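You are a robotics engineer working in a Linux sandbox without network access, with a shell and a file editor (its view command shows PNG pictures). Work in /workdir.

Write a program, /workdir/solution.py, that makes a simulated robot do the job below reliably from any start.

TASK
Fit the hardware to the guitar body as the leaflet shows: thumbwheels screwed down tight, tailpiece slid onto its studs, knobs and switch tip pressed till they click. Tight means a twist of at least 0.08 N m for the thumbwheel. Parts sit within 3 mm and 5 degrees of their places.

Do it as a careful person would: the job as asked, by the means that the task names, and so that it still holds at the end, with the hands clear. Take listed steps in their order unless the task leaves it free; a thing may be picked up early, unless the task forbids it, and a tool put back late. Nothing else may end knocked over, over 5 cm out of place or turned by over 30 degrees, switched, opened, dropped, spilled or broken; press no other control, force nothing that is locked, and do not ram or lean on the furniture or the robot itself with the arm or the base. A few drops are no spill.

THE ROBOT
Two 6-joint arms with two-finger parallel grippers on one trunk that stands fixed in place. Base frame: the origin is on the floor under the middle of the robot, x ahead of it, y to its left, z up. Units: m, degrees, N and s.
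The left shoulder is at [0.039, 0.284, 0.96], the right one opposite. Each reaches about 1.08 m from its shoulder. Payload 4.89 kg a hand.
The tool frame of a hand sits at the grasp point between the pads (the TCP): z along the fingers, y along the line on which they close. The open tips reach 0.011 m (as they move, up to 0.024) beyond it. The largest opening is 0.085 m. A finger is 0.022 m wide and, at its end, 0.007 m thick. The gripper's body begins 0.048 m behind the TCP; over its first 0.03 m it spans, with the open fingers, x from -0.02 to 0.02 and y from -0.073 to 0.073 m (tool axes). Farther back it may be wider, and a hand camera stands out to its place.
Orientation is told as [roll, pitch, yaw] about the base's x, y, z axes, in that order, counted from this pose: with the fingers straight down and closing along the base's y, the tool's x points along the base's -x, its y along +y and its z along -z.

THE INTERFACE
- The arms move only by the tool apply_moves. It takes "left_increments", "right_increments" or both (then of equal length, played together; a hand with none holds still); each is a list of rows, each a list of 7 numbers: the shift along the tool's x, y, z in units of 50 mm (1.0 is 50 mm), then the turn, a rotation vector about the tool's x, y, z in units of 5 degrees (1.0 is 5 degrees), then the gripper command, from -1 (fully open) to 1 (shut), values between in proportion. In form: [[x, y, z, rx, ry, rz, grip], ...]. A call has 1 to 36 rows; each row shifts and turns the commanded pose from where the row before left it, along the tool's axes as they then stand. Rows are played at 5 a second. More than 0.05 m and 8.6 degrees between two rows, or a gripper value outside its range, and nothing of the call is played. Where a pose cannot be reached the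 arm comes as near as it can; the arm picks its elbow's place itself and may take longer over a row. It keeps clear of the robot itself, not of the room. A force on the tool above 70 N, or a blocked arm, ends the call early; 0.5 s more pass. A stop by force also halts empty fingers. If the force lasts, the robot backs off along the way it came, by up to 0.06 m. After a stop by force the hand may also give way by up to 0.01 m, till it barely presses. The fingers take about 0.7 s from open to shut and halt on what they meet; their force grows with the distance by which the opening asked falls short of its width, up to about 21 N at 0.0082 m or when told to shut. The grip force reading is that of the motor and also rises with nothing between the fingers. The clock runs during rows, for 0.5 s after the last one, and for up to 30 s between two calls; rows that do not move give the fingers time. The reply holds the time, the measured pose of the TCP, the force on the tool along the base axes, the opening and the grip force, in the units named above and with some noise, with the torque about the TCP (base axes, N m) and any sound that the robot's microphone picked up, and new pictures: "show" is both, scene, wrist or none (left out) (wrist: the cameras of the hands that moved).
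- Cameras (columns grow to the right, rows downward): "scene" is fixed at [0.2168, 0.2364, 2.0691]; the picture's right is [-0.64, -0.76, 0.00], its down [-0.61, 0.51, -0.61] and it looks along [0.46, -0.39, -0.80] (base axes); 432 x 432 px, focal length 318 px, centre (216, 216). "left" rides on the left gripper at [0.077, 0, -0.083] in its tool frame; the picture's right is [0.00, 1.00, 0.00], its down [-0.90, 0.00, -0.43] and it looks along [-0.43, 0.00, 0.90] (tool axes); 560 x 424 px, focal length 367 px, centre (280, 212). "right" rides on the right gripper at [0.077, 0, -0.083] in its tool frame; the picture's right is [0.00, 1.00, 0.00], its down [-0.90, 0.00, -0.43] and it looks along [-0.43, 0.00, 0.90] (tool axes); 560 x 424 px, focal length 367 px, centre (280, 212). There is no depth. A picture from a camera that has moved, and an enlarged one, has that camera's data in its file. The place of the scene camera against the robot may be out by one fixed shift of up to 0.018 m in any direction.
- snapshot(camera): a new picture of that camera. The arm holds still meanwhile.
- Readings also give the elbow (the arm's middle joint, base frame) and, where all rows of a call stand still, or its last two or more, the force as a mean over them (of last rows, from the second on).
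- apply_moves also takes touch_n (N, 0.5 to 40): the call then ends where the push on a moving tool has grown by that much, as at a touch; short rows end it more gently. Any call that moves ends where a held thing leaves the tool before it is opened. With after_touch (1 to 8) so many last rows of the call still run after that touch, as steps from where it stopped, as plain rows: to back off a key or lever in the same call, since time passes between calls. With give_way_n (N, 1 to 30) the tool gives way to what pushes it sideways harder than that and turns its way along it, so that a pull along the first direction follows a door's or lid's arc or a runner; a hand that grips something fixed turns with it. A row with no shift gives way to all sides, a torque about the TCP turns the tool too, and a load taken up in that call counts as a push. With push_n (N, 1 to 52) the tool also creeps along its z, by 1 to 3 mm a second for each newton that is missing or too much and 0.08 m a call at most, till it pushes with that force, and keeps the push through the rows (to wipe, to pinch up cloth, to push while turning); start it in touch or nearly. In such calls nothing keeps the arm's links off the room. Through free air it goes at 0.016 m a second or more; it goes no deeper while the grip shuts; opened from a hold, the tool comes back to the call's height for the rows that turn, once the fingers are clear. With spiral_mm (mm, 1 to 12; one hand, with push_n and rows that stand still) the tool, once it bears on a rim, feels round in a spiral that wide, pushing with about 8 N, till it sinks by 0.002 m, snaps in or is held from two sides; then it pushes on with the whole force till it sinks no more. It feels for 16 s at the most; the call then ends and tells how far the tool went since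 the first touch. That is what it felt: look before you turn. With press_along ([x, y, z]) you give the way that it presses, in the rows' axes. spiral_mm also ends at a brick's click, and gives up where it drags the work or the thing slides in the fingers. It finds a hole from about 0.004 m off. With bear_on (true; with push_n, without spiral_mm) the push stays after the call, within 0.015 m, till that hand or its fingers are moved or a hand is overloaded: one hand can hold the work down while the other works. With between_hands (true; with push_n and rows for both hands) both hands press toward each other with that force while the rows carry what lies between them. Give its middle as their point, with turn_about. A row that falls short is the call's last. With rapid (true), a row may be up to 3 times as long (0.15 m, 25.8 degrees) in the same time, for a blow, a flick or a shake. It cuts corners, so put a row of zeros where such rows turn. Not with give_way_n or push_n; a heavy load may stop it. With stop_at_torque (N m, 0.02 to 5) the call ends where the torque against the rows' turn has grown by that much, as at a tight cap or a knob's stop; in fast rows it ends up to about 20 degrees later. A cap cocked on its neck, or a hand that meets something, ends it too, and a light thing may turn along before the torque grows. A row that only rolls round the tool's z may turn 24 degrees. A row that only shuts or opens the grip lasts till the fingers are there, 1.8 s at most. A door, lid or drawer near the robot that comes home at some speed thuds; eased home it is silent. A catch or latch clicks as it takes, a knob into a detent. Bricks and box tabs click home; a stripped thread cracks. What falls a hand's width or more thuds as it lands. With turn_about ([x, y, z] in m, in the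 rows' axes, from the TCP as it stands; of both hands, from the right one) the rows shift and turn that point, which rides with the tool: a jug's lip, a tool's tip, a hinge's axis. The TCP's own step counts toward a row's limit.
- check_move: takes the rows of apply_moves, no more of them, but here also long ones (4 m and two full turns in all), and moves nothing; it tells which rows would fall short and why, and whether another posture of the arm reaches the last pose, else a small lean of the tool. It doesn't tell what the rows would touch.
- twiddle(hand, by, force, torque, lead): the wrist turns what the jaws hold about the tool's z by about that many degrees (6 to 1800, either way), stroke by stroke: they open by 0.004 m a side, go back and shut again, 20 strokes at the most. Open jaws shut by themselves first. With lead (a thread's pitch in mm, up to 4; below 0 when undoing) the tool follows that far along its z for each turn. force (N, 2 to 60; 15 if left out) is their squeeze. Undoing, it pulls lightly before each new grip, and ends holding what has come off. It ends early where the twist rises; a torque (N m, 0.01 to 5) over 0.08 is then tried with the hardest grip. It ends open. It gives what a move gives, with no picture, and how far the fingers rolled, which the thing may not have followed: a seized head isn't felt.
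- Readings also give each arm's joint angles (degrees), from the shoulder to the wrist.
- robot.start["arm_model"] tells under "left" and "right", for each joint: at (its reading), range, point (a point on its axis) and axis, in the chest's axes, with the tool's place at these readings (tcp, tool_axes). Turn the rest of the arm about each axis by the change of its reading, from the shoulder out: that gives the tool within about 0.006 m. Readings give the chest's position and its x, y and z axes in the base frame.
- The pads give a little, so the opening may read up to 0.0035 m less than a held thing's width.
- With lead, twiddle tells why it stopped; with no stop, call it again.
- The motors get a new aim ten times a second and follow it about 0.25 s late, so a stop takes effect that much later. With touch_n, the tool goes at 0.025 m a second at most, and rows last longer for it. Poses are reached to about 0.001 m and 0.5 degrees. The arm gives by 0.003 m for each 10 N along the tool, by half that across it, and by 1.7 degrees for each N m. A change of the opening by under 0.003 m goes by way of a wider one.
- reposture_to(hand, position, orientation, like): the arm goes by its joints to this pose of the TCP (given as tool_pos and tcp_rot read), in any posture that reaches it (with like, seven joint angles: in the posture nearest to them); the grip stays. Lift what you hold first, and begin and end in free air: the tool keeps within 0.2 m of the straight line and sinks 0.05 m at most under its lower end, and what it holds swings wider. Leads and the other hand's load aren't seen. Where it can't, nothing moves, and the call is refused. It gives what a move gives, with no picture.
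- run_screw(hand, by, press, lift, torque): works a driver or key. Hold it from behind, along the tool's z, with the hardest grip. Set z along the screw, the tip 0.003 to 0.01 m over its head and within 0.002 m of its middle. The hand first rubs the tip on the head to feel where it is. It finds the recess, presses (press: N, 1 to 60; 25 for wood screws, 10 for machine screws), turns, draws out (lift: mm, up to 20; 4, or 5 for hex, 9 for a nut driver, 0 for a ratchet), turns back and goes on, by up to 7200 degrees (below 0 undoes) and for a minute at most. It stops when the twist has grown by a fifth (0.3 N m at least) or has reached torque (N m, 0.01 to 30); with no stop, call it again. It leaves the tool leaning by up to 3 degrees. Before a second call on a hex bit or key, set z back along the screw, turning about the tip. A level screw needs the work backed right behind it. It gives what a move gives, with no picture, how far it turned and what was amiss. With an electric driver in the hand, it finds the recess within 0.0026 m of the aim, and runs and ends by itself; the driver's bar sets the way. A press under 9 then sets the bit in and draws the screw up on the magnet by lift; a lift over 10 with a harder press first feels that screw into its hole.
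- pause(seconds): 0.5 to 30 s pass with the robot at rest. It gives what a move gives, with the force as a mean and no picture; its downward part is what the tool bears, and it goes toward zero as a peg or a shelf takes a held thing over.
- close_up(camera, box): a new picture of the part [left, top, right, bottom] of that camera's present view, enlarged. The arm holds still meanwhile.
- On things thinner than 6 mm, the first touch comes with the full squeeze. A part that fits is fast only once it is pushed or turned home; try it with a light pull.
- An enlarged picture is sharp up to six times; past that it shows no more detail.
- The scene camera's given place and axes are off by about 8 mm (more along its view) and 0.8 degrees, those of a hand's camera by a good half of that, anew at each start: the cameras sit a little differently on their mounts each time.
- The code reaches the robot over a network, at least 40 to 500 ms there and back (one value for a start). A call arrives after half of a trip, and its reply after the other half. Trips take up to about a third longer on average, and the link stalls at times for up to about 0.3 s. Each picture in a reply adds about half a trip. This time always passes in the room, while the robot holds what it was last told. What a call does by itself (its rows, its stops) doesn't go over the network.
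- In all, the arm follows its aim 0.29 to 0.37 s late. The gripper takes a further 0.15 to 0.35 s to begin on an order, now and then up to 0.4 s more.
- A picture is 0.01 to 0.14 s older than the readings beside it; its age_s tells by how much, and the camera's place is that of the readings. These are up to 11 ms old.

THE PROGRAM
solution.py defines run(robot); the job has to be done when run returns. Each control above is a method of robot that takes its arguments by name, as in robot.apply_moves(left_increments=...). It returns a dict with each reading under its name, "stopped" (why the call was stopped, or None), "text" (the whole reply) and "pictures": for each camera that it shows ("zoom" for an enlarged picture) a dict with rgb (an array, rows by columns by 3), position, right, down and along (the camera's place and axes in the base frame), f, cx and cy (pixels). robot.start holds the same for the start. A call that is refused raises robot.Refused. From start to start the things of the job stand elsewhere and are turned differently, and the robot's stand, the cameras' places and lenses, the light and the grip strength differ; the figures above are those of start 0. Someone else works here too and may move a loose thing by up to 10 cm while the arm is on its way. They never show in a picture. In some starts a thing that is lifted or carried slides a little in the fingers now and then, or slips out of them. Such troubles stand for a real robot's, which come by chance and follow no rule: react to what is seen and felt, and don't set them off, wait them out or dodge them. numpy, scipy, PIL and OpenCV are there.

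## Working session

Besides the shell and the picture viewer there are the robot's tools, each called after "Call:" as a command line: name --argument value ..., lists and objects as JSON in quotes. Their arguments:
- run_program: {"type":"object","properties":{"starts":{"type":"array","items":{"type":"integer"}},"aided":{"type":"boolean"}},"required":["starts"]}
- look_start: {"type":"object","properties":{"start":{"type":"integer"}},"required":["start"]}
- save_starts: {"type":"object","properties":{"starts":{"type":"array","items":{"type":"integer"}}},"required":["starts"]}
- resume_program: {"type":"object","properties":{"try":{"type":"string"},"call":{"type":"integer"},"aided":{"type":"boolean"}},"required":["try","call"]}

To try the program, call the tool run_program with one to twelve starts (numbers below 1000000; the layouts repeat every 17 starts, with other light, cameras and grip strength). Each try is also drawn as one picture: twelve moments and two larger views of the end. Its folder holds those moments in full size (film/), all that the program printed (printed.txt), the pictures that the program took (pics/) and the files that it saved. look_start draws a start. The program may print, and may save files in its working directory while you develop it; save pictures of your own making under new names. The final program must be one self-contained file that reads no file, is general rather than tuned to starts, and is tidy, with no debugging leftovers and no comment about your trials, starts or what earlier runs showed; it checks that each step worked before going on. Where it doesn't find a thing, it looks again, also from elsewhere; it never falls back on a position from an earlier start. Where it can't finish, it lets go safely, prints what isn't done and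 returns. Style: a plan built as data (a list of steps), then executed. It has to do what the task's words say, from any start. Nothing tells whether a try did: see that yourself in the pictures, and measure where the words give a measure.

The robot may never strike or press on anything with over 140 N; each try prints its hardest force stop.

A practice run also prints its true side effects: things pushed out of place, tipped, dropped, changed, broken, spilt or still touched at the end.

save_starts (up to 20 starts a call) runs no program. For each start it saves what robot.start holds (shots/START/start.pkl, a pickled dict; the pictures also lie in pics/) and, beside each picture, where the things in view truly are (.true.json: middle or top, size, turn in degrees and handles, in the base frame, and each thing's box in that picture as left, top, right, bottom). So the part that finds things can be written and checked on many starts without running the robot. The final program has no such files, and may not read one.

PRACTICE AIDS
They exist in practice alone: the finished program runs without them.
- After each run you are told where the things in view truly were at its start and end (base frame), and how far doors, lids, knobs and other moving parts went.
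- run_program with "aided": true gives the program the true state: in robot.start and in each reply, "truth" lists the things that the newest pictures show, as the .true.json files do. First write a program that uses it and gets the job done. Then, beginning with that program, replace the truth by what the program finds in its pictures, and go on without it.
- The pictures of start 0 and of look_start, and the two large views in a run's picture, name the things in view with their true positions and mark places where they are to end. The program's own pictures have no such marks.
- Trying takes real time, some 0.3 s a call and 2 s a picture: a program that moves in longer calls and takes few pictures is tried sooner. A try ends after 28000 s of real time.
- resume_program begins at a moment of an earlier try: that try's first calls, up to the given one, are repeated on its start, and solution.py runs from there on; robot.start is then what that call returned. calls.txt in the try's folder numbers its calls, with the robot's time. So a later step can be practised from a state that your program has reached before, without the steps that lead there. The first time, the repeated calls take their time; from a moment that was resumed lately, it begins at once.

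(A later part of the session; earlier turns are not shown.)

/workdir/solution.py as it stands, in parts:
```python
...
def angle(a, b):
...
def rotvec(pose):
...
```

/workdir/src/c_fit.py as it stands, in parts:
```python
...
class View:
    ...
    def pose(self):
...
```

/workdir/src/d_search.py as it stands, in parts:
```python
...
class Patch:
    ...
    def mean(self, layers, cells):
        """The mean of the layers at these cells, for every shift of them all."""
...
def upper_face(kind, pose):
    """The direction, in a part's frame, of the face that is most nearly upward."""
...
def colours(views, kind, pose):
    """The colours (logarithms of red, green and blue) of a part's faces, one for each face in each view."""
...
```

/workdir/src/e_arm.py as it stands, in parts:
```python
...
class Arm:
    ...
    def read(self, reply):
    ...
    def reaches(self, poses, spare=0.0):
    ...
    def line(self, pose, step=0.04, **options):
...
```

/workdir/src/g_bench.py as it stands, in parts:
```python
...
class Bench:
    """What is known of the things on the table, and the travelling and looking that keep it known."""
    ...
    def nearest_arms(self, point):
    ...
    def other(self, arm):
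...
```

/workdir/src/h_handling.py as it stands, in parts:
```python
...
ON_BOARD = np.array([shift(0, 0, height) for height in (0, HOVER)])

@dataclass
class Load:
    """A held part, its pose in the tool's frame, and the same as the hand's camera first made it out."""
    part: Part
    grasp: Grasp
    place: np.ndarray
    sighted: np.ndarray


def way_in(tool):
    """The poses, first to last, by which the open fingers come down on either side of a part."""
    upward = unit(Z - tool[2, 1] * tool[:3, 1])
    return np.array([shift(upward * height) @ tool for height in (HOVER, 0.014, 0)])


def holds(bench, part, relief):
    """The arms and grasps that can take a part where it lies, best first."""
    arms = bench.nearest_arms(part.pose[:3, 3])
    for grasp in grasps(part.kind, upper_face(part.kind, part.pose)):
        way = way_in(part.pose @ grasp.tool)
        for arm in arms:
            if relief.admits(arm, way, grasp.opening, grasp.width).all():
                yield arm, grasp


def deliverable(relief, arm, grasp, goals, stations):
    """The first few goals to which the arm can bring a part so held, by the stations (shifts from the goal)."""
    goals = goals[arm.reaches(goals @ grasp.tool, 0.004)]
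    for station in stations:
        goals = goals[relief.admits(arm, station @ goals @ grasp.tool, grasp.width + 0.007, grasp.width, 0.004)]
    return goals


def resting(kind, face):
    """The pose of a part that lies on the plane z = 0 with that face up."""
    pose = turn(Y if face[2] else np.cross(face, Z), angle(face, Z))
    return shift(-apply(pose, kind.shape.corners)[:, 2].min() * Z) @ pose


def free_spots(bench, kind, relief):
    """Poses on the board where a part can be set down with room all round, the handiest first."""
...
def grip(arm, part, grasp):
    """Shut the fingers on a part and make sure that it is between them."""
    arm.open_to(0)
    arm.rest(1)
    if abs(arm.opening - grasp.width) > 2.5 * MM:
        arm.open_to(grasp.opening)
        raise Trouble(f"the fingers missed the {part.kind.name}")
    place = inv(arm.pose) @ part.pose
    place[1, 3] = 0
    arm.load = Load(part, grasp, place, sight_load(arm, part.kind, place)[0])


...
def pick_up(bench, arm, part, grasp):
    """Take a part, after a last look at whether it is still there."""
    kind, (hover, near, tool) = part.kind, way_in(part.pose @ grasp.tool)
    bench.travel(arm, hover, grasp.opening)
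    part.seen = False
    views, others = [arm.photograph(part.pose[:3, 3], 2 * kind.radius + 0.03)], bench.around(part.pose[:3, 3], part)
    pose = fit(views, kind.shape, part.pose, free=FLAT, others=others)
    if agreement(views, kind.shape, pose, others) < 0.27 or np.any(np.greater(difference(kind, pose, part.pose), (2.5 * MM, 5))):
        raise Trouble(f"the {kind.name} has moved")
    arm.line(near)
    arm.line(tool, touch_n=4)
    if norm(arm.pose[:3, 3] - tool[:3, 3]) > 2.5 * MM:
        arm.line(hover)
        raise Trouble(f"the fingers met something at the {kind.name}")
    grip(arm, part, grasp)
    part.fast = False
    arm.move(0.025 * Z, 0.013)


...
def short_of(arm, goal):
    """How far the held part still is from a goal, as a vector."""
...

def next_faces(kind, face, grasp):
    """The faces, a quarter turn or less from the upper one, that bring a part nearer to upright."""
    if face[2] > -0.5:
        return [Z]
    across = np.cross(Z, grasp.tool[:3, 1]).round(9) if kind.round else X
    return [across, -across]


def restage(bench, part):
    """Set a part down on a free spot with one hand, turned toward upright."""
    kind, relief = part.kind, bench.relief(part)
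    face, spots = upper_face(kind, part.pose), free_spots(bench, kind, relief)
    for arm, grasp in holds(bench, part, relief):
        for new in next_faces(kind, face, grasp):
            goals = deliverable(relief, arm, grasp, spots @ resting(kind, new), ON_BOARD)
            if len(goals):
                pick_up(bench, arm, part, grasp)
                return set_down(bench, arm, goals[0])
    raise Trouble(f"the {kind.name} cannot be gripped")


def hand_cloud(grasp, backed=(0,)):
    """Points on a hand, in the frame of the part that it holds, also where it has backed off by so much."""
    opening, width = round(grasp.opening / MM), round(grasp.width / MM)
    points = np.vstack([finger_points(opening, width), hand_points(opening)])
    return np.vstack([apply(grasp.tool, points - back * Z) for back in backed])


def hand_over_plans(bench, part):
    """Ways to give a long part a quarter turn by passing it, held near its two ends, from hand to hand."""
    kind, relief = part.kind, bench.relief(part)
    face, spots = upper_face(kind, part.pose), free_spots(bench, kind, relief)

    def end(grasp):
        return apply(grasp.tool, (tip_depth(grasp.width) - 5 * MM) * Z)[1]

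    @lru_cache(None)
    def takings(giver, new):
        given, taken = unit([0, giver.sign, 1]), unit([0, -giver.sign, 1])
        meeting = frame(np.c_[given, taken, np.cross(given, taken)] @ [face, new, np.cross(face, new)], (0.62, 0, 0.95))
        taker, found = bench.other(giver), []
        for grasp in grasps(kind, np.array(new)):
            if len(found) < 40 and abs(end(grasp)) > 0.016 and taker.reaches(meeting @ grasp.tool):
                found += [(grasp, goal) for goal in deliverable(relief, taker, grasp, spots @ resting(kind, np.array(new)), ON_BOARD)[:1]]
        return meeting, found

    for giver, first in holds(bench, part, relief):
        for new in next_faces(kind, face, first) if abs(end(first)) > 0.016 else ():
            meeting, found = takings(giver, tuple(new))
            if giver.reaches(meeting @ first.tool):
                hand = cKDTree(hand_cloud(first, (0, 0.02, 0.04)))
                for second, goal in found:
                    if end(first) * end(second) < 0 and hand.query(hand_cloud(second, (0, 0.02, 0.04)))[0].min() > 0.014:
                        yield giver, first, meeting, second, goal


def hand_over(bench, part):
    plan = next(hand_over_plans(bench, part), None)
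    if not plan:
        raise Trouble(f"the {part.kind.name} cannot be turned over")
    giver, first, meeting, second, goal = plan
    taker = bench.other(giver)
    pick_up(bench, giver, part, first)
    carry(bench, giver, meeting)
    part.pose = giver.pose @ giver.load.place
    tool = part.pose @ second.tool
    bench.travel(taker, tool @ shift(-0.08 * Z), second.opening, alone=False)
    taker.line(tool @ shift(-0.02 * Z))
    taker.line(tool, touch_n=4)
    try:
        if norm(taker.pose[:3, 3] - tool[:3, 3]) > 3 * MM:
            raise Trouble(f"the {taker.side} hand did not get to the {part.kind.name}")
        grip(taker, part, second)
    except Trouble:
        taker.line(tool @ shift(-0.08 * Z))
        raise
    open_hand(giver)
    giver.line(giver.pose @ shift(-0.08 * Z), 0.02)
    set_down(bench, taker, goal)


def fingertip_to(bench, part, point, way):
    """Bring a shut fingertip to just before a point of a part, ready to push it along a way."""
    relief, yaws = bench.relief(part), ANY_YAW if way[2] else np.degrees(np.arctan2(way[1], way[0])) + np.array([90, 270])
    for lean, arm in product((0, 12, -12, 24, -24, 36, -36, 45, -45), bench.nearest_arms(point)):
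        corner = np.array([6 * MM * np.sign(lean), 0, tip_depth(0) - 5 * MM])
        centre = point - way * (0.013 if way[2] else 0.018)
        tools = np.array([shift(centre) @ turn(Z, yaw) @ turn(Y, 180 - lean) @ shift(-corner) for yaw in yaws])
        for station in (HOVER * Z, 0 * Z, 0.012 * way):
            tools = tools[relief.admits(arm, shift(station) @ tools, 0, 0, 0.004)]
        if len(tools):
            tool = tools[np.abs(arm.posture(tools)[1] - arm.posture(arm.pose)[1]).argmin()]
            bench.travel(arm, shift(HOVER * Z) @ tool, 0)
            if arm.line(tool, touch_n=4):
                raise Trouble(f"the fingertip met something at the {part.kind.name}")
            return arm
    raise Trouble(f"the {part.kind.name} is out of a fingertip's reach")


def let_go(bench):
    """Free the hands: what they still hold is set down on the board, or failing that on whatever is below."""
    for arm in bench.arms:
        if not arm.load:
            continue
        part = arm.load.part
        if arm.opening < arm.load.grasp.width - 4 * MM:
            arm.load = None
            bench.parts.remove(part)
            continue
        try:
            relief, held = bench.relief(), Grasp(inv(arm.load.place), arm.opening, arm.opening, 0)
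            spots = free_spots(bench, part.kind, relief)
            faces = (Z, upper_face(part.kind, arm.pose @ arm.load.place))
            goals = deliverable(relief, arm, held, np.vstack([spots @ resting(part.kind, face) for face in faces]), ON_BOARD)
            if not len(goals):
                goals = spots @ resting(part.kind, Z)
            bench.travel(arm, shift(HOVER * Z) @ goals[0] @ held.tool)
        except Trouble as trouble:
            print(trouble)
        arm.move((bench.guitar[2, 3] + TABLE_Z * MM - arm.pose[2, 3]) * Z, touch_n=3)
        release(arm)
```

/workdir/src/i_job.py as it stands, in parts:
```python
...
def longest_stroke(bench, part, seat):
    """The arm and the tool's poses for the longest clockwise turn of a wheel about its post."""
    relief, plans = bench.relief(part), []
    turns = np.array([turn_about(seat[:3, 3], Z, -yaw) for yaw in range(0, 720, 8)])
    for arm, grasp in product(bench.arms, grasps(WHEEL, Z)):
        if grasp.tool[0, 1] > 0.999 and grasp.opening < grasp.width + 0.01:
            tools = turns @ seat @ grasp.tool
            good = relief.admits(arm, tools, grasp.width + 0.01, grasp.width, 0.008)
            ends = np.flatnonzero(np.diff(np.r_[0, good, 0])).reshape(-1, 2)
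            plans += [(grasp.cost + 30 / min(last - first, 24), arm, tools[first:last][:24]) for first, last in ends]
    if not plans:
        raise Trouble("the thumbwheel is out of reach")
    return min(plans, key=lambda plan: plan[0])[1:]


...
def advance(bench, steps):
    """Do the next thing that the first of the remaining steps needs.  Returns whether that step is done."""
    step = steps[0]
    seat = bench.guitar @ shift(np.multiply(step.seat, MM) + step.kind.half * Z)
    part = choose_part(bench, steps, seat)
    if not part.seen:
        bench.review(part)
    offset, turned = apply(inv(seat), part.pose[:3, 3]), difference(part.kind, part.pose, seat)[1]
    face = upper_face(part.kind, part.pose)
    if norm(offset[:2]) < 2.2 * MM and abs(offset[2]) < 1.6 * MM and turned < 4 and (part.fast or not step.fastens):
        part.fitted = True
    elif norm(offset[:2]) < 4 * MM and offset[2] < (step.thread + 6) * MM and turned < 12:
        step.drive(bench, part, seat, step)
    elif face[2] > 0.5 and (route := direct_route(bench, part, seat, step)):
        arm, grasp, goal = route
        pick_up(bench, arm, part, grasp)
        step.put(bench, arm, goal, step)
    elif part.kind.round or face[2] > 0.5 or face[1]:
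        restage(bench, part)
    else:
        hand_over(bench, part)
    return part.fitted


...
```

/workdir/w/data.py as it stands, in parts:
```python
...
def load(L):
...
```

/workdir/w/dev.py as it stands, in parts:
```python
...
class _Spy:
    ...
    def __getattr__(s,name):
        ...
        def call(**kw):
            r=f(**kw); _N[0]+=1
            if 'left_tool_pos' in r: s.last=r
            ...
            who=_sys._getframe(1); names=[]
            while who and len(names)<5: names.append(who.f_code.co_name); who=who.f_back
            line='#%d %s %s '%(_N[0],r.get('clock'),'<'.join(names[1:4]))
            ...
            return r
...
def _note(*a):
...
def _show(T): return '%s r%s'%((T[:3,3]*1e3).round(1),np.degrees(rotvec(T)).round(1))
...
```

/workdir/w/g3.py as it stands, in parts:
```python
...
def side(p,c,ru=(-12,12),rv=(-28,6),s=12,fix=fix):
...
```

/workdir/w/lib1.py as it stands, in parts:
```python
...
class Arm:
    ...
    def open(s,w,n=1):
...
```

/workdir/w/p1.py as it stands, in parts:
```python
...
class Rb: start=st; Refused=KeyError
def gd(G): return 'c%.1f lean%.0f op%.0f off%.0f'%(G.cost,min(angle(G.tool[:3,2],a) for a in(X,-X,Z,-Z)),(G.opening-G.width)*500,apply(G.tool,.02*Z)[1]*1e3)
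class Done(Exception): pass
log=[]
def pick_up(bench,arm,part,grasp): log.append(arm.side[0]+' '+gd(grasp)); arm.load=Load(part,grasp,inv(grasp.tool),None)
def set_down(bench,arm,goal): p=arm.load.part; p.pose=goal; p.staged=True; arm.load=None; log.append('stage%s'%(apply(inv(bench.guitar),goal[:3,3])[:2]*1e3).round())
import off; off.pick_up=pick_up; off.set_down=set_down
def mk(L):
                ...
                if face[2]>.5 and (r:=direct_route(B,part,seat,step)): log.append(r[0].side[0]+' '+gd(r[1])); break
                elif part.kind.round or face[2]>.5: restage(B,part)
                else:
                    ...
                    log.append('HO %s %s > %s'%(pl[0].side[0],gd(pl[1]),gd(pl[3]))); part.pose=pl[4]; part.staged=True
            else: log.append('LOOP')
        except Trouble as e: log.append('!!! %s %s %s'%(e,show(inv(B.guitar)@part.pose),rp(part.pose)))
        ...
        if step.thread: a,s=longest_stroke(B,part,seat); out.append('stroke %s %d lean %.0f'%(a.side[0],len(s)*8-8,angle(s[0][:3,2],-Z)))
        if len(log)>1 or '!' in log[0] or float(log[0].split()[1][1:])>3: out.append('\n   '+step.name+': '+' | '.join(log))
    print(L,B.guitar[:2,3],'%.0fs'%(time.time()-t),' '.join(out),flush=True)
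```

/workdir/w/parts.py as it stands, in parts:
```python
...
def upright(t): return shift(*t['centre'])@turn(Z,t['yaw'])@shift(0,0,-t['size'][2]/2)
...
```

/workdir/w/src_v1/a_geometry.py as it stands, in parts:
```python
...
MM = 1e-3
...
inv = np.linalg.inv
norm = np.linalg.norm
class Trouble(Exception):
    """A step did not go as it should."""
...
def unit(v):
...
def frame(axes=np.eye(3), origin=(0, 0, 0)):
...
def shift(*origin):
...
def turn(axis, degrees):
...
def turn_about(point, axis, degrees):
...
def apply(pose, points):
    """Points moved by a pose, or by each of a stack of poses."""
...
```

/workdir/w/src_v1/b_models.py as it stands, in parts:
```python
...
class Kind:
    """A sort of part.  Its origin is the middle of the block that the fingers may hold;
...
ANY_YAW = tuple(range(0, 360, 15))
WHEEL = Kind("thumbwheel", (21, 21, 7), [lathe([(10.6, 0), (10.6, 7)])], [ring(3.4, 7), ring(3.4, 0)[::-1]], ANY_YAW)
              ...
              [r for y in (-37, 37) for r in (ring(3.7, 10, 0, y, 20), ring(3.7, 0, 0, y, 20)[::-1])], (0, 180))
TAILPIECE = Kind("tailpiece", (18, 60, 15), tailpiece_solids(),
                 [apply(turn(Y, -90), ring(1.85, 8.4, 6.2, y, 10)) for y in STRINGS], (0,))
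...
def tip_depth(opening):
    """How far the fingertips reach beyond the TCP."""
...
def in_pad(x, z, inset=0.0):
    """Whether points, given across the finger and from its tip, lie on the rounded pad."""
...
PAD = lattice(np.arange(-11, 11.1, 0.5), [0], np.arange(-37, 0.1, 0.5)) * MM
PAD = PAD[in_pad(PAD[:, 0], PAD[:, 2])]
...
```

```bash
cd /workdir; python - <<'EOF'
p='src/f_plan.py'; s=open(p).read()
a=s.index("@dataclass\nclass Grasp")
s=s[:a]+'''@dataclass
class Grasp:
    """The tool's pose in a part's frame, the width held, the opening on the way in, and how poor a hold it is.

    With a cant (degrees), the fingers come down rolled about the part's length, and it rolls to them as they shut."""
    tool: np.ndarray
    width: float
    opening: float
    cost: float = 0.0
    cant: float = 0.0

    @property
    def tip(self):
        return apply(self.tool, (tip_depth(self.width) - 3 * MM) * Z)

    @property
    def entry(self):
        return turn_about(self.tip, Y, self.cant) @ self.tool if self.cant else self.tool


def closing_lines(kind, top):
    """The lines of a part's frame along which the fingers can close on it from that face."""
    if not kind.round:
        lines = (X, Y) if kind is TAILPIECE and top[2] > 0 else (X, Z)
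        return [sign * line for line in lines if not line @ top for sign in (1, -1)]
    if top[2]:
        return [turn(Z, yaw)[:3, 0] for yaw in ANY_YAW]
    return [sign * np.cross(top, Z) for sign in (1, -1)]


@lru_cache(None)
def pad_places(length, height):
    """Where the fingertip may lie on a side of that half length and half height (mm):
    (lean, along, up, bite, cost).  A round part touches the pad along a line."""
    bites = [bite for bite in (4, 5.5, 7, 8.5, 10, 13) if bite < 2 * height + 2] if height else (3, 4.5, 6, 7.5, 9)
    offsets = [o for o in (0, -8, 8, -14, 14, -20, 20, -28, 28) if abs(o) <= length - 10] if length > 15 else (0, -4, 4, -7, 7)
    inner, places = in_pad(PAD[:, 0], PAD[:, 2], 1.2 * MM), []
    for lean in (0, 8, -8, 16, -16, 24, -24, 32, -32, 40, -40, 45, -45, 50, -50):
        pad = apply(turn(Y, 180 - lean), PAD)[:, ::2] / MM
        for bite, offset in product(bites, offsets):
            rise = height - bite - pad[:, 1].min()
            level = inner & (np.abs(pad[:, 1] + rise) <= height + 0.3)
            along = offset - pad[level, 0].mean()
            touch = pad[level & (np.abs(pad[:, 0] + along) <= length + 0.3)]
            if len(touch) > 3 and norm(touch.std(0)) > 0.9:
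                depth = height - rise - touch[:, 1].min() + 1.2
                cost = (lean / 30) ** 2 + 5 / depth + 2 / norm(touch.std(0)) + abs(offset) / min(length + 8, 20)
                places.append((lean, along * MM, rise * MM, bite, cost))
    return places


@lru_cache(16)
def grasps(kind, face):
    """The ways to hold a part from one of its faces, best first."""
    found, top = [], np.array(face)
    for closing in closing_lines(kind, top):
        along = np.cross(closing, top)
        length, height, half = (np.abs(v) @ kind.half for v in (along, top, closing))
        entries = [(7, 0, 0), (3, 0, 0.6)]
        if kind.round:
            length, height, half = abs(along[2]) * kind.half[2], abs(top[2]) * kind.half[2], kind.half[0]
        elif along[1]:
            entries += [(1.8, 0, 3)] + [(3 + abs(cant) / 8, cant, 1.5 + abs(cant) / 10) for cant in (8, -8, 16, -16, 24, -24)]
        between_ears = kind is TAILPIECE and closing[1]
        for lean, x, z, bite, cost in pad_places(round(length / MM, 2), round(height / MM, 2)):
            tool = frame(np.c_[along, closing, top]) @ shift(x, 0, z) @ turn(Y, 180 - lean) @ shift(-tip_depth(2 * half) * Z)
            found += [Grasp(tool, 2 * half, 2 * (half + room * MM), cost + extra + bool(between_ears), cant)
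                      for room, cant, extra in entries
                      if 3.5 + half / MM * np.sin(np.radians(abs(cant))) < bite + kind.round < (6 if between_ears else 15)]
    return sorted(found, key=lambda grasp: grasp.cost)
'''
open(p,'w').write(s)

p='src/b_models.py'; s=open(p).read()
s=s.replace('Kind("tailpiece", (18, 60, 15)','Kind("tailpiece", (18, 62, 15)')
open(p,'w').write(s)

p='src/h_handling.py'; s=open(p).read()
s=s.replace('''def holds(bench, part, relief):
    """The arms and grasps that can take a part where it lies, best first."""
    arms = bench.nearest_arms(part.pose[:3, 3])
    for grasp in grasps(part.kind, upper_face(part.kind, part.pose)):
        way = way_in(part.pose @ grasp.tool)
''','''def holds(bench, part, relief, suits):
    """The arms, and the grasps that suit, which can take a part where it lies, best first."""
    arms = bench.nearest_arms(part.pose[:3, 3])
    for grasp in filter(suits, grasps(part.kind, tuple(upper_face(part.kind, part.pose)))):
        way = way_in(part.pose @ grasp.entry)
''')
s=s.replace("kind, (hover, near, tool) = part.kind, way_in(part.pose @ grasp.tool)","kind, (hover, near, tool) = part.kind, way_in(part.pose @ grasp.entry)")
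s=s.replace('''    if abs(arm.opening - grasp.width) > 2.5 * MM:''','''    if abs(arm.opening - grasp.width) > (2.5 + abs(grasp.cant) / 8) * MM:''')
s=s.replace('''    place = inv(arm.pose) @ part.pose
    place[1, 3] = 0
''','''    place = inv(grasp.tool) if grasp.cant else inv(arm.pose) @ part.pose
    place[1, 3] = 0
''')
a=s.index("def next_faces"); b=s.index("def hand_cloud")
s=s[:a]+'''def next_faces(kind, face, grasp):
    """The faces, a quarter turn or less from the upper one, that bring a part nearer to upright."""
    if face[2] > -0.5:
        return [Z]
    across = np.cross(Z, grasp.tool[:3, 1]).round(9) if kind.round else X
    return [across, -across]


def restage_plans(bench, part, faces):
    """Ways for one hand to set a part down on a free spot, with one of faces(grasp) up."""
    relief = bench.relief(part)
    spots = free_spots(bench, part.kind, relief)

    def within_lean(grasp):
        return [face for face in faces(grasp) if face @ grasp.tool[:3, 2] < -0.6]

    for arm, grasp in holds(bench, part, relief, within_lean):
        for face in within_lean(grasp):
            for goal in deliverable(relief, arm, grasp, spots @ resting(part.kind, face), ON_BOARD)[:1]:
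                yield arm, grasp, goal


'''+s[b:]
a=s.index("def hand_over_plans"); b=s.index("    taker = bench.other(giver)\n    pick_up")
s=s[:a]+'''def hand_over_plans(bench, part):
    """Ways to give a long part a quarter turn by passing it, held near its two ends, from hand to hand."""
    kind, relief = part.kind, bench.relief(part)
    face, spots = upper_face(kind, part.pose), free_spots(bench, kind, relief)

    def near_an_end(grasp):
        return abs(grasp.tip[1]) > 0.016 and not grasp.cant

    @lru_cache(None)
    def takings(giver, new):
        given, taken = unit([0, giver.sign, 1]), unit([0, -giver.sign, 1])
        meeting = frame(np.c_[given, taken, np.cross(given, taken)] @ [face, new, np.cross(face, new)], (0.62, 0, 0.95))
        taker, goals, found = bench.other(giver), spots @ resting(kind, np.array(new)), []
        for grasp in filter(near_an_end, grasps(kind, new)):
            if len(found) < 40 and grasp.opening > grasp.width + 0.01 and taker.reaches(meeting @ grasp.tool):
                found += [(grasp, goal) for goal in deliverable(relief, taker, grasp, goals, ON_BOARD)[:1]]
        return meeting, found

    for giver, first in holds(bench, part, relief, near_an_end):
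        for new in next_faces(kind, face, first):
            meeting, found = takings(giver, tuple(new))
            if giver.reaches(meeting @ first.tool):
                hand = cKDTree(hand_cloud(first))
                for second, goal in found:
                    if first.tip[1] * second.tip[1] < 0 and hand.query(hand_cloud(second))[0].min() > 0.014:
                        yield giver, first, meeting, second, goal


def hand_over(bench, part, giver, first, meeting, second, goal):
'''+s[b:]
s=s.replace('''def hand_cloud(grasp, backed=(0,)):
    """Points on a hand, in the frame of the part that it holds, also where it has backed off by so much."""''','''def hand_cloud(grasp):
    """Points on a hand as it comes to a part or leaves it, in the part's frame."""''').replace("for back in backed]","for back in (0, 0.02, 0.04)]")
s=s.replace('''def fingertip_to(''','''def rearrange(bench, part):
    """Bring a part to a free spot on the board, if possible turned toward upright."""
    face = upper_face(part.kind, part.pose)
    if not part.kind.round and face[2] < 0.5 and not face[1]:
        for plan in hand_over_plans(bench, part):
            return hand_over(bench, part, *plan)
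    for faces in (lambda grasp: next_faces(part.kind, face, grasp), lambda grasp: [face]):
        for arm, grasp, goal in restage_plans(bench, part, faces):
            pick_up(bench, arm, part, grasp)
            return set_down(bench, arm, goal)
    raise Trouble(f"the {part.kind.name} cannot be gripped")


def fingertip_to(''')
s=s.replace("Grasp(inv(arm.load.place), arm.opening, arm.opening, 0)","Grasp(inv(arm.load.place), arm.opening, arm.opening)")
open(p,'w').write(s)

p='src/i_job.py'; s=open(p).read()
s=s.replace('''    for arm, grasp in holds(bench, part, relief):
        if grasp.cost > 3.6 and not part.staged:
            break
''','''    for arm, grasp in holds(bench, part, relief, lambda grasp: not grasp.cant and (part.staged or grasp.cost < 3)):
''')
s=s.replace('''    elif part.kind.round or face[2] > 0.5 or face[1]:
        restage(bench, part)
    else:
        hand_over(bench, part)
''','''    else:
        rearrange(bench, part)
''')
s=s.replace("grasps(WHEEL, Z))","grasps(WHEEL, tuple(Z)))").replace("grasp.opening < grasp.width + 0.01:","grasp.opening < grasp.width + 0.01 and grasp.cost < 4:")
open(p,'w').write(s)

p='w/p1.py'; s=open(p).read()
a=s.index("                elif part.kind.round"); b=s.index("            else: log.append('LOOP')")
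s=s[:a]+"                else: rearrange(B,part)\n"+s[b:]
s=s.replace("import off; ","def hand_over(B,part,*pl): log.append('HO %s %s > %s'%(pl[0].side[0],gd(pl[1]),gd(pl[3]))); part.pose=pl[4]; part.staged=True\nimport off; off.hand_over=hand_over; ")
s=s.replace("""'c%.1f lean%.0f op%.0f off%.0f'%(G.cost,""","""'c%.1f %s%slean%.0f op%.0f off%.0f'%(G.cost,'cant%d '%G.cant if G.cant else '','END ' if G.width>.05 else '',""")
s=s.replace("float(log[0].split()[1][1:])>3","float(log[0].split()[1][1:])>2.5")
open(p,'w').write(s)
EOF
cd w; (python p1.py 0 1 2 3 4 5 6 7 8 > o1.txt 2>&1 &  python p1.py 9 10 11 12 13 14 15 16 > o2.txt 2>&1; wait); cat o1.txt o2.txt
```

```text
0 [0.94 0.01] 22s stroke l 184 lean 0 stroke l 96 lean 24 
   bridge: r c5.5 cant-24 lean24 op6 off-3 | stage[   0. -170.] | l c1.0 lean8 op7 off-1 
   tailpiece: r c2.3 END lean0 op7 off0 | stage[   0. -170.] | l c0.9 lean8 op7 off1 
   switch tip: r c2.7 lean40 op7 off-4 
   second knob: r c3.6 lean40 op7 off0 | stage[   0. -170.] | l c3.8 lean82 op7 off4 | stage[   0. -170.] | l c3.8 lean82 op7 off4 | stage[   0. -170.] | l c3.8 lean82 op7 off4 | stage[   0. -170.] | l c3.8 lean82 op7 off4 | stage[   0. -170.] | LOOP
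1 [ 0.89 -0.09] 2s stroke l 184 lean 0 stroke l 104 lean 24 
   tailpiece: HO r c1.7 lean0 op7 off-20 > c2.0 lean16 op7 off18 | l c0.9 lean8 op7 off1
2 [0.89 0.01] 3s stroke l 184 lean 0 stroke l 144 lean 16 
   tailpiece: r c2.4 END lean8 op7 off0 | stage[   0. -170.] | l c0.7 lean0 op7 off-0
3 [0.83 0.01] 2s stroke l 184 lean 0 stroke l 184 lean 0 
   tailpiece: HO r c1.7 lean0 op7 off-20 > c2.0 lean16 op7 off18 | HO l c1.7 lean0 op7 off-20 > c2.0 lean16 op7 off18 | l c0.7 lean0 op7 off-0 
   second knob: r c6.1 lean40 op7 off0 | stage[   0. -170.] | l c1.0 lean0 op7 off0
4 [ 0.89 -0.09] 3s stroke l 184 lean 0 stroke l 104 lean 24 
   tailpiece: HO r c2.6 lean0 op3 off20 > c2.0 lean16 op7 off-18 | l c0.8 lean8 op7 off1
5 [0.83 0.06] 2s stroke l 184 lean 0 stroke l 184 lean 0 
   tailpiece: HO r c1.9 lean8 op7 off-19 > c1.8 lean8 op7 off19 | l c0.7 lean0 op7 off-0
6 [0.83 0.01] 2s stroke l 184 lean 0 stroke l 184 lean 0 
   bridge: r c1.7 lean0 op3 off0 | stage[ 140. -140.] | l c1.4 lean8 op7 off1
7 [0.83 0.01] 2s stroke l 184 lean 0 stroke l 184 lean 0 
   switch tip: l c7.1 lean45 op7 off-0 | stage[ -40. -155.] | r c1.3 lean16 op7 off-2
8 [ 0.83 -0.04] 1s stroke l 184 lean 0 stroke l 184 lean 0
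9 [ 0.83 -0.09] 4s stroke l 184 lean 0 stroke l 136 lean 8 
   second knob: r c6.5 lean40 op7 off0 | stage[   0. -170.] | r c1.0 lean0 op7 off0
10 [ 0.89 -0.09] 4s stroke l 184 lean 0 stroke l 104 lean 24 
   tailpiece: r c2.7 lean24 op3 off4
11 [ 0.89 -0.09] 7s stroke l 184 lean 0 stroke l 104 lean 24 
   bridge: r c5.5 cant-24 lean8 op6 off7 | stage[   0. -170.] | l c1.0 lean8 op7 off-1
12 [0.83 0.01] 3s stroke l 184 lean 0 stroke l 184 lean 0 
   silver pickup: HO l c1.7 lean0 op7 off20 > c2.0 lean16 op7 off-18 | l c0.8 lean0 op7 off0
13 [ 0.83 -0.04] 1s stroke l 184 lean 0 stroke l 184 lean 0
14 [ 0.89 -0.04] 3s stroke l 184 lean 0 stroke l 112 lean 16 
   tailpiece: HO r c1.7 lean0 op7 off-20 > c2.0 lean16 op7 off18 | l c0.7 lean0 op7 off-0
15 [ 0.89 -0.14] 6s stroke r 184 lean 0 stroke r 112 lean 24 
   bridge: r c3.6 cant8 lean0 op4 off-0 | stage[  60. -170.] | r c1.4 lean8 op7 off-1 
   cream pickup: l c0.7 lean0 op7 off0 | stage[-280. -140.] | r c0.8 lean0 op7 off-0
16 [0.89 0.01] 4s stroke l 184 lean 0 stroke l 144 lean 16 
   tailpiece: r c0.7 lean0 op7 off0 | stage[  20. -170.] | l c0.7 lean0 op7 off-0 
   silver pickup: HO l c1.7 lean0 op7 off20 > c2.0 lean16 op7 off-18 | l c0.9 lean8 op7 off-1
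```

```bash
cd /workdir; python - <<'EOF'
p='src/f_plan.py'; s=open(p).read()
s=s.replace("depth = height - rise - touch[:, 1].min() + 1.2\n","depth = height - rise - touch[:, 1].min() + 1.2 if height else bite\n")
open(p,'w').write(s)
p='src/h_handling.py'; s=open(p).read()
s=s.replace("< -0.6]","< -0.35]")
open(p,'w').write(s)
EOF
cat > w/dev2.py <<'EOF'


def _wrap(name,after,owner=None):
    f=getattr(owner,name) if owner else globals()[name]
    def _w(*a,**k):
        try: r=f(*a,**k)
        except Trouble as e: _note(name,'TROUBLE',e); raise
        after(r,*a,**k); return r
    if owner: setattr(owner,name,_w)
    else: globals()[name]=_w
_B=[None]; _STATE=[]
def _g(p): return _show(inv(_B[0].guitar)@p)+' tilt%.0f'%angle(p[:3,2],Z)
_bi=Bench.__init__
def _init(s,*a): _bi(s,*a); _B[0]=s
Bench.__init__=_init
def _caller(n=2): return _sys._getframe(n+1).f_code.co_name
_wrap('find_guitar',lambda r,*a:_note('find_guitar',_show(r[0]),'%.2f'%r[1]))
_wrap('calibrate',lambda r,b,*a:_note('calibrate',r,_show(b.guitar),[_show(x.camera.mount) for x in b.arms]),Bench)
_wrap('sites',lambda r,*a:_note('sites',[[(apply(inv(_B[0].guitar),p[:3,3])[:2]*1e3).round().tolist() for p in l] for l in r]))
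_wrap('best_pose',lambda r,v,k,g,o:_note('  best',k.name,len(v),_g(r[0]),'e%.0f m%.2f a%.2f'%(r[1],r[2],_agreement(v,k.shape,r[0],o))))
_agreement=agreement
def agreement(v,s,p,o=()):
    r=_agreement(v,s,p,o); c=_sys._getframe(1).f_code.co_name
    if c in('pick_up','calibrate'): _note('  agreement',c,'%.2f'%r,_g(p))
    return r
_wrap('make_out',lambda r,b,site,*a:_note('MAKE_OUT',(apply(inv(b.guitar),site[:3,3])*1e3).round(),r and (r.kind.name,_g(r.pose),'bright %.2f sd %.2f warm %.2f'%(r.colours.mean(),r.colours.mean(1).std(),np.median(r.colours[:,0]-r.colours[:,2])))),Bench)
_wrap('review',lambda r,b,p:_note('REVIEW',p.kind.name,_g(p.pose),'fast',p.fast),Bench)
_wrap('sight_load',lambda r,a,k,p:_note('  sight',k.name,((r[0]-p)[:3,3]*1e3).round(1),np.degrees(rotvec(r[0]@inv(p))).round(1),'a%.2f'%r[1]))
_wrap('descend',lambda r,a,g,f:_note('  descend',(-short_of(a,g)*1e3).round(1)))
_pu=pick_up
def pick_up(b,a,p,G):
    _note('PICK',p.kind.name,a.side,_g(p.pose),'cost %.1f cant %d lean %.0f open %.0f'%(G.cost,G.cant,angle((p.pose@G.tool)[:3,2],-Z),(G.opening-G.width)*500),'tip',(G.tip*1e3).round(1)); return _pu(b,a,p,G)
_adv=advance
def advance(b,steps):
    _note('=====',steps[0].name)
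    _STATE.append(dict(call=_N[0]+_BASE[0],guitar=b.guitar,surveys=b.surveys,n=len(steps),cams=[(a.camera.mount,a.camera.tint) for a in b.arms],asked=[a.asked for a in b.arms],parts=[dict(vars(p),kind=p.kind.name) for p in b.parts]))
    _note('state',len(_STATE)-1,'call',_STATE[-1]['call']); _pk.dump(_STATE,open('state.pkl','wb'))
    try: return _adv(b,steps)
    except Trouble as e: _note('TROUBLE',e); raise
_BASE=[0]
EOF
cat > w/build.sh <<'EOF'
#!/bin/bash
# usage: build.sh [extra files]; "final" builds without hooks
cd /workdir
if [ "$1" = final ]; then cat src/*.py > solution.py; else cat src/*.py w/dev.py w/dev2.py "$@" > solution.py; fi
python -m py_compile solution.py && wc -l solution.py
EOF
chmod +x w/build.sh; sed -i "s/while who and len(names)<5: names.append(who.f_code.co_name); who=who.f_back/while who and len(names)<5: names+=[who.f_code.co_name]*(who.f_code.co_name not in('_w','<listcomp>')); who=who.f_back/" w/dev.py; w/build.sh; cd w;  (python p1.py 0 7 > o1.txt 2>&1 &  python p1.py 3 9 > o2.txt 2>&1; wait); cat o1.txt o2.txt
```

```text
1711 solution.py
0 [0.94 0.01] 18s stroke l 184 lean 0 stroke l 96 lean 24 
   bridge: r c5.5 cant-24 lean24 op6 off-3 | stage[   0. -170.] | l c1.0 lean8 op7 off-1 
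   tailpiece: r c2.3 END lean0 op7 off0 | stage[   0. -170.] | l c0.9 lean8 op7 off1 
   switch tip: r c2.7 lean40 op7 off-4 
   second knob: r c2.4 lean24 op7 off-1 | stage[260. -80.] | r c1.8 lean66 op7 off2 | stage[260. -80.] | r c1.7 lean24 op7 off-2
7 [0.83 0.01] 2s stroke l 184 lean 0 stroke l 184 lean 0 
   switch tip: l c4.8 lean45 op7 off-0 | stage[ -40. -155.] | r c1.3 lean16 op7 off2
3 [0.83 0.01] 4s stroke l 184 lean 0 stroke l 184 lean 0 
   tailpiece: HO r c1.7 lean0 op7 off-20 > c2.0 lean16 op7 off18 | HO l c1.7 lean0 op7 off-20 > c2.0 lean16 op7 off18 | l c0.7 lean0 op7 off-0 
   second knob: r c1.8 lean24 op7 off0 | stage[260. -80.] | r c1.1 lean8 op7 off-1
9 [ 0.83 -0.09] 2s stroke l 184 lean 0 stroke l 136 lean 8 
   second knob: r c2.9 lean24 op7 off0 | stage[260. -80.] | r c1.0 lean0 op7 off0
```

Call:
run_program --starts '[6,1,0,3]'

```text
start 6: the program ran to its end; ended at 1364 s after 532 calls; force stops 0; side effects: none; picture: runs/014_start6/film.png
truly, at the start (base frame, m): cream pickup middle [0.633, 0.199, 0.767], turned 28.0 degrees; black pickup middle [0.661, 0.495, 0.753], turned -112.0 degrees; silver pickup middle [0.778, 0.422, 0.767], turned -152.0 degrees; saddle bridge middle [0.84, -0.178, 0.761], turned -89.0 degrees; tailpiece middle [0.759, -0.328, 0.761], turned 178.0 degrees; thumbwheel middle [0.655, -0.205, 0.765], turned -90.0 degrees; thumbwheel middle [0.655, -0.275, 0.765], turned -90.0 degrees; dome knob middle [0.645, -0.161, 0.763], turned 57.0 degrees; dome knob middle [0.655, -0.015, 0.763], turned 88.0 degrees; switch tip middle [0.819, -0.323, 0.763], turned -70.0 degrees; guitar body middle [0.835, 0.065, 0.786], turned -90.0 degrees; blue kit board middle [0.805, 0.06, 0.753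], turned -90.0 degrees
truly, at the end (base frame, m): cream pickup middle [0.835, -0.041, 0.795], turned 90.0 degrees; black pickup middle [0.835, 0.008, 0.795], turned -90.0 degrees; silver pickup middle [0.836, 0.056, 0.795], turned -90.0 degrees; saddle bridge middle [0.836, 0.118, 0.814], turned 90.0 degrees; tailpiece middle [0.835, 0.167, 0.804], turned -90.0 degrees; dome knob middle [0.737, 0.2, 0.809], turned 117.0 degrees; dome knob middle [0.73, 0.135, 0.809], turned 151.0 degrees
All the hardware is fitted.
real 1471 cpu 134 sim 1363.8 pics 155

start 1: the program ran to its end; ended at 1293 s after 454 calls; force stops 0; side effects: gb tail on the floor; picture: runs/014_start1/film.png
truly, at the start (base frame, m): cream pickup middle [0.731, 0.399, 0.753], turned -135.0 degrees; black pickup middle [0.641, 0.22, 0.753], turned -177.0 degrees; silver pickup middle [0.773, 0.258, 0.767], turned -28.0 degrees; saddle bridge middle [0.917, -0.387, 0.761], turned 112.0 degrees; tailpiece middle [0.862, -0.461, 0.749], turned -80.0 degrees; thumbwheel middle [0.705, -0.305, 0.765], turned -90.0 degrees; thumbwheel middle [0.705, -0.375, 0.765], turned -90.0 degrees; dome knob middle [0.926, -0.299, 0.763], turned 20.0 degrees; dome knob middle [0.765, -0.331, 0.763], turned 18.0 degrees; switch tip middle [0.685, -0.133, 0.763], turned -76.0 degrees
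truly, at the end (base frame, m): cream pickup middle [0.731, 0.399, 0.753], turned -135.0 degrees; black pickup middle [0.641, 0.22, 0.753], turned -177.0 degrees; silver pickup middle [0.774, 0.258, 0.767], turned -28.0 degrees; saddle bridge middle [0.886, 0.017, 0.814], turned 89.0 degrees; tailpiece middle [0.495, -0.145, 0.007], turned -162.0 degrees; thumbwheel middle [0.849, 0.017, 0.804], turned -24.0 degrees; dome knob middle [0.765, -0.331, 0.763], turned 18.0 degrees; switch tip middle [0.685, -0.133, 0.763], turned -76.0 degrees
tailpiece: the tailpiece has turned in the fingers
the right hand did not get there (None)
tailpiece: the tailpiece is not where it was
tailpiece: the tailpiece cannot be gripped
tailpiece: the tailpiece cannot be gripped
tailpiece: the tailpiece cannot be gripped
tailpiece: the tailpiece cannot be gripped
tailpiece: the tailpiece cannot be gripped
tailpiece: the tailpiece cannot be gripped
tailpiece: the tailpiece cannot be gripped
tailpiece: the tailpiece cannot be gripped
tailpiece: the tailpiece cannot be gripped
tailpiece: the tailpiece cannot be gripped
Not done: tailpiece, silver pickup, black pickup, cream pickup, switch tip, first knob, second knob
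real 1536 cpu 280 sim 1293.0 pics 137

start 0: the program ran to its end; ended at 1375 s after 468 calls; force stops 0; side effects: none; picture: runs/014_start0/film.png
truly, at the start (base frame, m): cream pickup middle [0.721, 0.448, 0.767], turned 128.0 degrees; black pickup middle [0.694, 0.312, 0.753], turned -168.0 degrees; silver pickup middle [0.857, 0.344, 0.767], turned -112.0 degrees; saddle bridge middle [0.985, -0.287, 0.764], turned -136.0 degrees; tailpiece middle [0.702, -0.309, 0.747], turned -4.0 degrees; thumbwheel middle [0.755, -0.205, 0.765], turned -90.0 degrees; thumbwheel middle [0.755, -0.275, 0.765], turned -90.0 degrees; dome knob middle [0.821, -0.186, 0.763], turned 157.0 degrees; switch tip middle [0.733, -0.169, 0.763], turned -152.0 degrees
truly, at the end (base frame, m): cream pickup middle [0.722, 0.448, 0.767], turned 128.0 degrees; black pickup middle [0.694, 0.312, 0.753], turned -168.0 degrees; silver pickup middle [0.858, 0.344, 0.767], turned -112.0 degrees; saddle bridge middle [0.984, -0.289, 0.761], turned -138.0 degrees; tailpiece middle [0.702, -0.309, 0.747], turned -4.0 degrees; thumbwheel middle [0.973, 0.118, 0.804], turned -41.0 degrees; dome knob middle [0.821, -0.186, 0.763], turned 157.0 degrees; switch tip middle [0.733, -0.169, 0.763], turned -152.0 degrees
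bridge: the bridge cannot be gripped
bridge: the bridge cannot be gripped
bridge: the bridge cannot be gripped
bridge: the bridge cannot be gripped
bridge: the bridge cannot be gripped
bridge: the bridge cannot be gripped
bridge: the bridge cannot be gripped
bridge: the bridge cannot be gripped
bridge: the bridge cannot be gripped
bridge: the bridge cannot be gripped
bridge: the bridge cannot be gripped
bridge: the bridge cannot be gripped
Not done: bridge, tailpiece, silver pickup, black pickup, cream pickup, switch tip, first knob, second knob
real 1760 cpu 352 sim 1374.4 pics 152

start 3: the program ran to its end; ended at 1300 s after 568 calls; force stops 0; side effects: none; picture: runs/014_start3/film.png
truly, at the start (base frame, m): cream pickup middle [0.621, 0.374, 0.767], turned 55.0 degrees; black pickup middle [0.728, 0.476, 0.762], turned -131.0 degrees; silver pickup middle [0.785, 0.357, 0.767], turned -112.0 degrees; saddle bridge middle [0.887, -0.234, 0.761], turned 131.0 degrees; tailpiece middle [0.589, -0.04, 0.747], turned 179.0 degrees; thumbwheel middle [0.655, -0.205, 0.765], turned -90.0 degrees; thumbwheel middle [0.655, -0.275, 0.765], turned -90.0 degrees; dome knob middle [0.593, -0.337, 0.749], turned -44.0 degrees; dome knob middle [0.651, -0.359, 0.75], turned -5.0 degrees; switch tip middle [0.582, -0.297, 0.749], turned 135.0 degrees
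truly, at the end (base frame, m): cream pickup middle [0.835, -0.04, 0.795], turned 90.0 degrees; black pickup middle [0.834, 0.009, 0.795], turned -90.0 degrees; silver pickup middle [0.836, 0.057, 0.795], turned -90.0 degrees; saddle bridge middle [0.836, 0.118, 0.814], turned 89.0 degrees; tailpiece middle [0.835, 0.168, 0.804], turned -90.0 degrees; dome knob middle [0.737, 0.2, 0.809], turned -25.0 degrees
All the hardware is fitted.
real 1259 cpu 119 sim 1299.7 pics 160
```

```bash
cd /workdir; grep -n "=====" runs/014_start1/spy.txt | head -14; awk '/===== tailpiece/{c++} c>=1' runs/014_start1/spy.txt | cut -c1-330 | head -48
```

```text
36:    >> ===== near thumbwheel
201:    >> ===== near thumbwheel
255:    >> ===== near thumbwheel
265:    >> ===== far thumbwheel
289:    >> ===== far thumbwheel
376:    >> ===== far thumbwheel
386:    >> ===== bridge
409:    >> ===== bridge
420:    >> ===== tailpiece
443:    >> ===== tailpiece
462:    >> ===== tailpiece
610:    >> ===== tailpiece
613:    >> ===== tailpiece
616:    >> ===== tailpiece
    >> ===== tailpiece
    >> state 8 call 328
    >> PICK tailpiece right [369.5 -19.7 -47.2] r[123.   -8.8 123. ] tilt90 cost 1.7 cant 0 lean 0 open 7 tip [ -1. -20.   0.]
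#329 876.5 travel<park<travel l n28 [ 478.   496.8 1031.7] [0.3, -0.3, -0.1] F[-0.1, 0.0, -0.3] T[0.02, 0.02, -0.01] w85.1  | 
#330 879.9 travel<pick_up<pick_up r n13 [ 880.2 -463.5  802.2] [-0.3, 0.3, -8.8] F[-0.5, -0.5, 0.6] T[-0.01, 0.0, 0.01] w29.1  | 
#331 None pick_up<pick_up<hand_over close_up right pic82
    >>   agreement pick_up 0.44 [369.  -19.6 -47.2] r[123.1  -8.6 123.1] tilt90
#332 881.0 line<pick_up<pick_up r n1 [ 881.4 -465.5  783.1] [0.1, -0.2, -8.8] F[0.1, 0.2, 0.2] T[0.0, 0.06, -0.01] w29.1  | 
#333 882.3 line<pick_up<pick_up r n1 [ 882.5 -464.8  768.6] [0.1, -0.1, -8.3] F[0.7, -0.1, 0.5] T[0.0, -0.01, 0.02] w29.1 {'touch_n': 4} | 
#334 883.6 open_to<grip<pick_up r n1 [ 882.5 -464.8  768.7] [0.0, -0.2, -8.3] F[-0.4, 0.2, 0.5] T[-0.02, -0.01, 0.01] w14.8  | 
#335 884.5 rest<grip<pick_up r n1 [ 882.5 -464.8  768.7] [0.0, -0.1, -8.3] F[0.3, -0.1, 1.1] T[-0.02, 0.01, -0.01] w14.8  | 
#336 None sight_load<grip<pick_up close_up right pic83
    >>   sight tailpiece [ 0.1 -0.  -0.4] [-0.   0.7  0. ] a0.44
#337 886.0 line<move<pick_up r n2 [ 882.6 -465.   794. ] [0.1, -0.2, -8.3] F[-0.2, 0.5, -1.5] T[-0.02, -0.04, 0.04] w14.8  | 
#338 893.4 travel<carry<hand_over r n33 [601.7 -14.  965.9] [-45.1, -0.1, 179.9] F[-0.2, 0.1, -0.6] T[0.02, 0.01, -0.03] w14.8  | 
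#339 None sight_load<check_load<carry close_up right pic84
    >>   sight tailpiece [ 1.  0. -3.] [0.  3.1 0. ] a0.40
    >> TROUBLE the tailpiece has turned in the fingers
#340 901.9 travel<let_go<carry_out r n36 [613.9 -83.4 882.8] [56.5, 20.3, 42.0] F[-0.2, -0.5, -0.5] T[0.01, -0.03, 0.02] w14.8  | 
#341 906.0 travel<let_go<carry_out r n28 [ 651.  -170.5  855.4] [-62.4, 62.3, -75.8] F[-0.4, 0.2, -1.6] T[0.01, 0.03, 0.01] w14.8  | right hand out of reach, approached as far as the arm can: row 17 (row 17: joint 3 at its end (1 is at the shoulder); short by 0.011 m and 7.0 degrees)
#342 908.3 line<move<let_go r n3 [ 649.9 -170.4  823.7] [-61.9, 62.3, -75.4] F[-3.4, 0.1, 1.9] T[-0.11, -0.31, -0.02] w14.8 {'touch_n': 3} | stopped in row 2 (right hand): the force on the tool changed by as much as was asked; the commanded pose now lies on the row's line, as far along as the tool got
#343 909.6 open_to<open_hand<release r n1 [ 650.4 -170.3  823.8] [-62.1, 62.0, -75.6] F[-1.1, -0.4, 0.1] T[-0.02, 0.0, 0.04] w22.0  | heard: thud
#344 910.8 line<move<release r n2 [ 650.5 -170.2  858.5] [-62.0, 62.0, -75.5] F[-0.3, -0.7, 0.9] T[0.02, -0.02, 0.04] w22.0  | 
    >> ===== tailpiece
    >> state 9 call 344
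#345 915.3 travel<look<review r n18 [ 602.1 -160.7  933.1] [14.1, -5.0, -45.5] F[0.1, 0.8, -0.2] T[0.0, 0.05, 0.0] w85.0  | 
#346 None look<review<advance close_up right pic85
#347 918.1 travel<look<review r n9 [ 653.8 -138.5  932.5] [-13.9, -6.2, -89.3] F[-0.9, -0.3, 0.5] T[0.01, 0.03, 0.01] w85.0  | 
#348 None look<review<advance close_up right pic86
#349 925.6 travel<look<review r n32 [ 660.6 -154.4  932.2] [13.8, -4.9, 134.5] F[-0.1, 0.2, 0.6] T[-0.01, 0.0, 0.01] w85.0  | 
#350 None look<review<advance close_up right pic87
    >>   best tailpiece 3 [  70.7 -248.5   53.4] r[-78.3 -15.  -35.9] tilt78 e-33 m35049522441.62 a0.10
#351 933.9 travel<look<make_out r n2 [ 660.1 -153.3  933.2] [14.3, -4.9, 134.4] F[0.4, 0.1, 0.5] T[-0.04, -0.01, -0.01] w85.0  | 
#352 None look<make_out<review close_up right pic88
#353 936.5 travel<look<make_out r n8 [ 607.1 -176.2  931.4] [-13.4, -6.5, 90.5] F[0.0, -0.6, -0.2] T[0.0, -0.01, -0.03] w85.0  | 
#354 None look<make_out<review close_up right pic89
#355 941.6 travel<look<make_out r n20 [ 602.  -161.5  932.4] [14.1, -5.2, -45.6] F[0.1, 0.4, -0.2] T[-0.03, 0.01, -0.01] w85.0  | 
#356 None look<make_out<review close_up right pic90
    >>   best tailpiece 3 [  81.9 -240.9    9.3] r[ 52.1 -52.3  78.7] tilt67 e2 m3.74 a0.23
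    >> MAKE_OUT [  67. -253.   43.] None
    >> review TROUBLE the tailpiece is not where it was
    >> TROUBLE the tailpiece is not where it was
    >> ===== tailpiece
    >> state 10 call 356
#357 955.4 travel<park<travel r n13 [ 479.6 -497.7 1029.9] [0.0, -0.2, -0.2] F[-0.6, -0.2, -0.6] T[0.0, 0.0, 0.01] w85.0  | 
#358 959.4 travel<look<overviews l n16 [822.1  42.1 957. ] [0.0, -0.1, -45.0] F[-0.3, 0.7, 0.3] T[-0.02, -0.02, -0.03] w85.1  | 
#359 None look<overviews<survey snapshot left pic91
#360 961.5 travel<look<overviews l n5 [814.2 187.5 959.4] [0.0, 0.3, -29.8] F[0.8, 0.7, -0.2] T[-0.03, 0.0, -0.02] w85.1  | 
```

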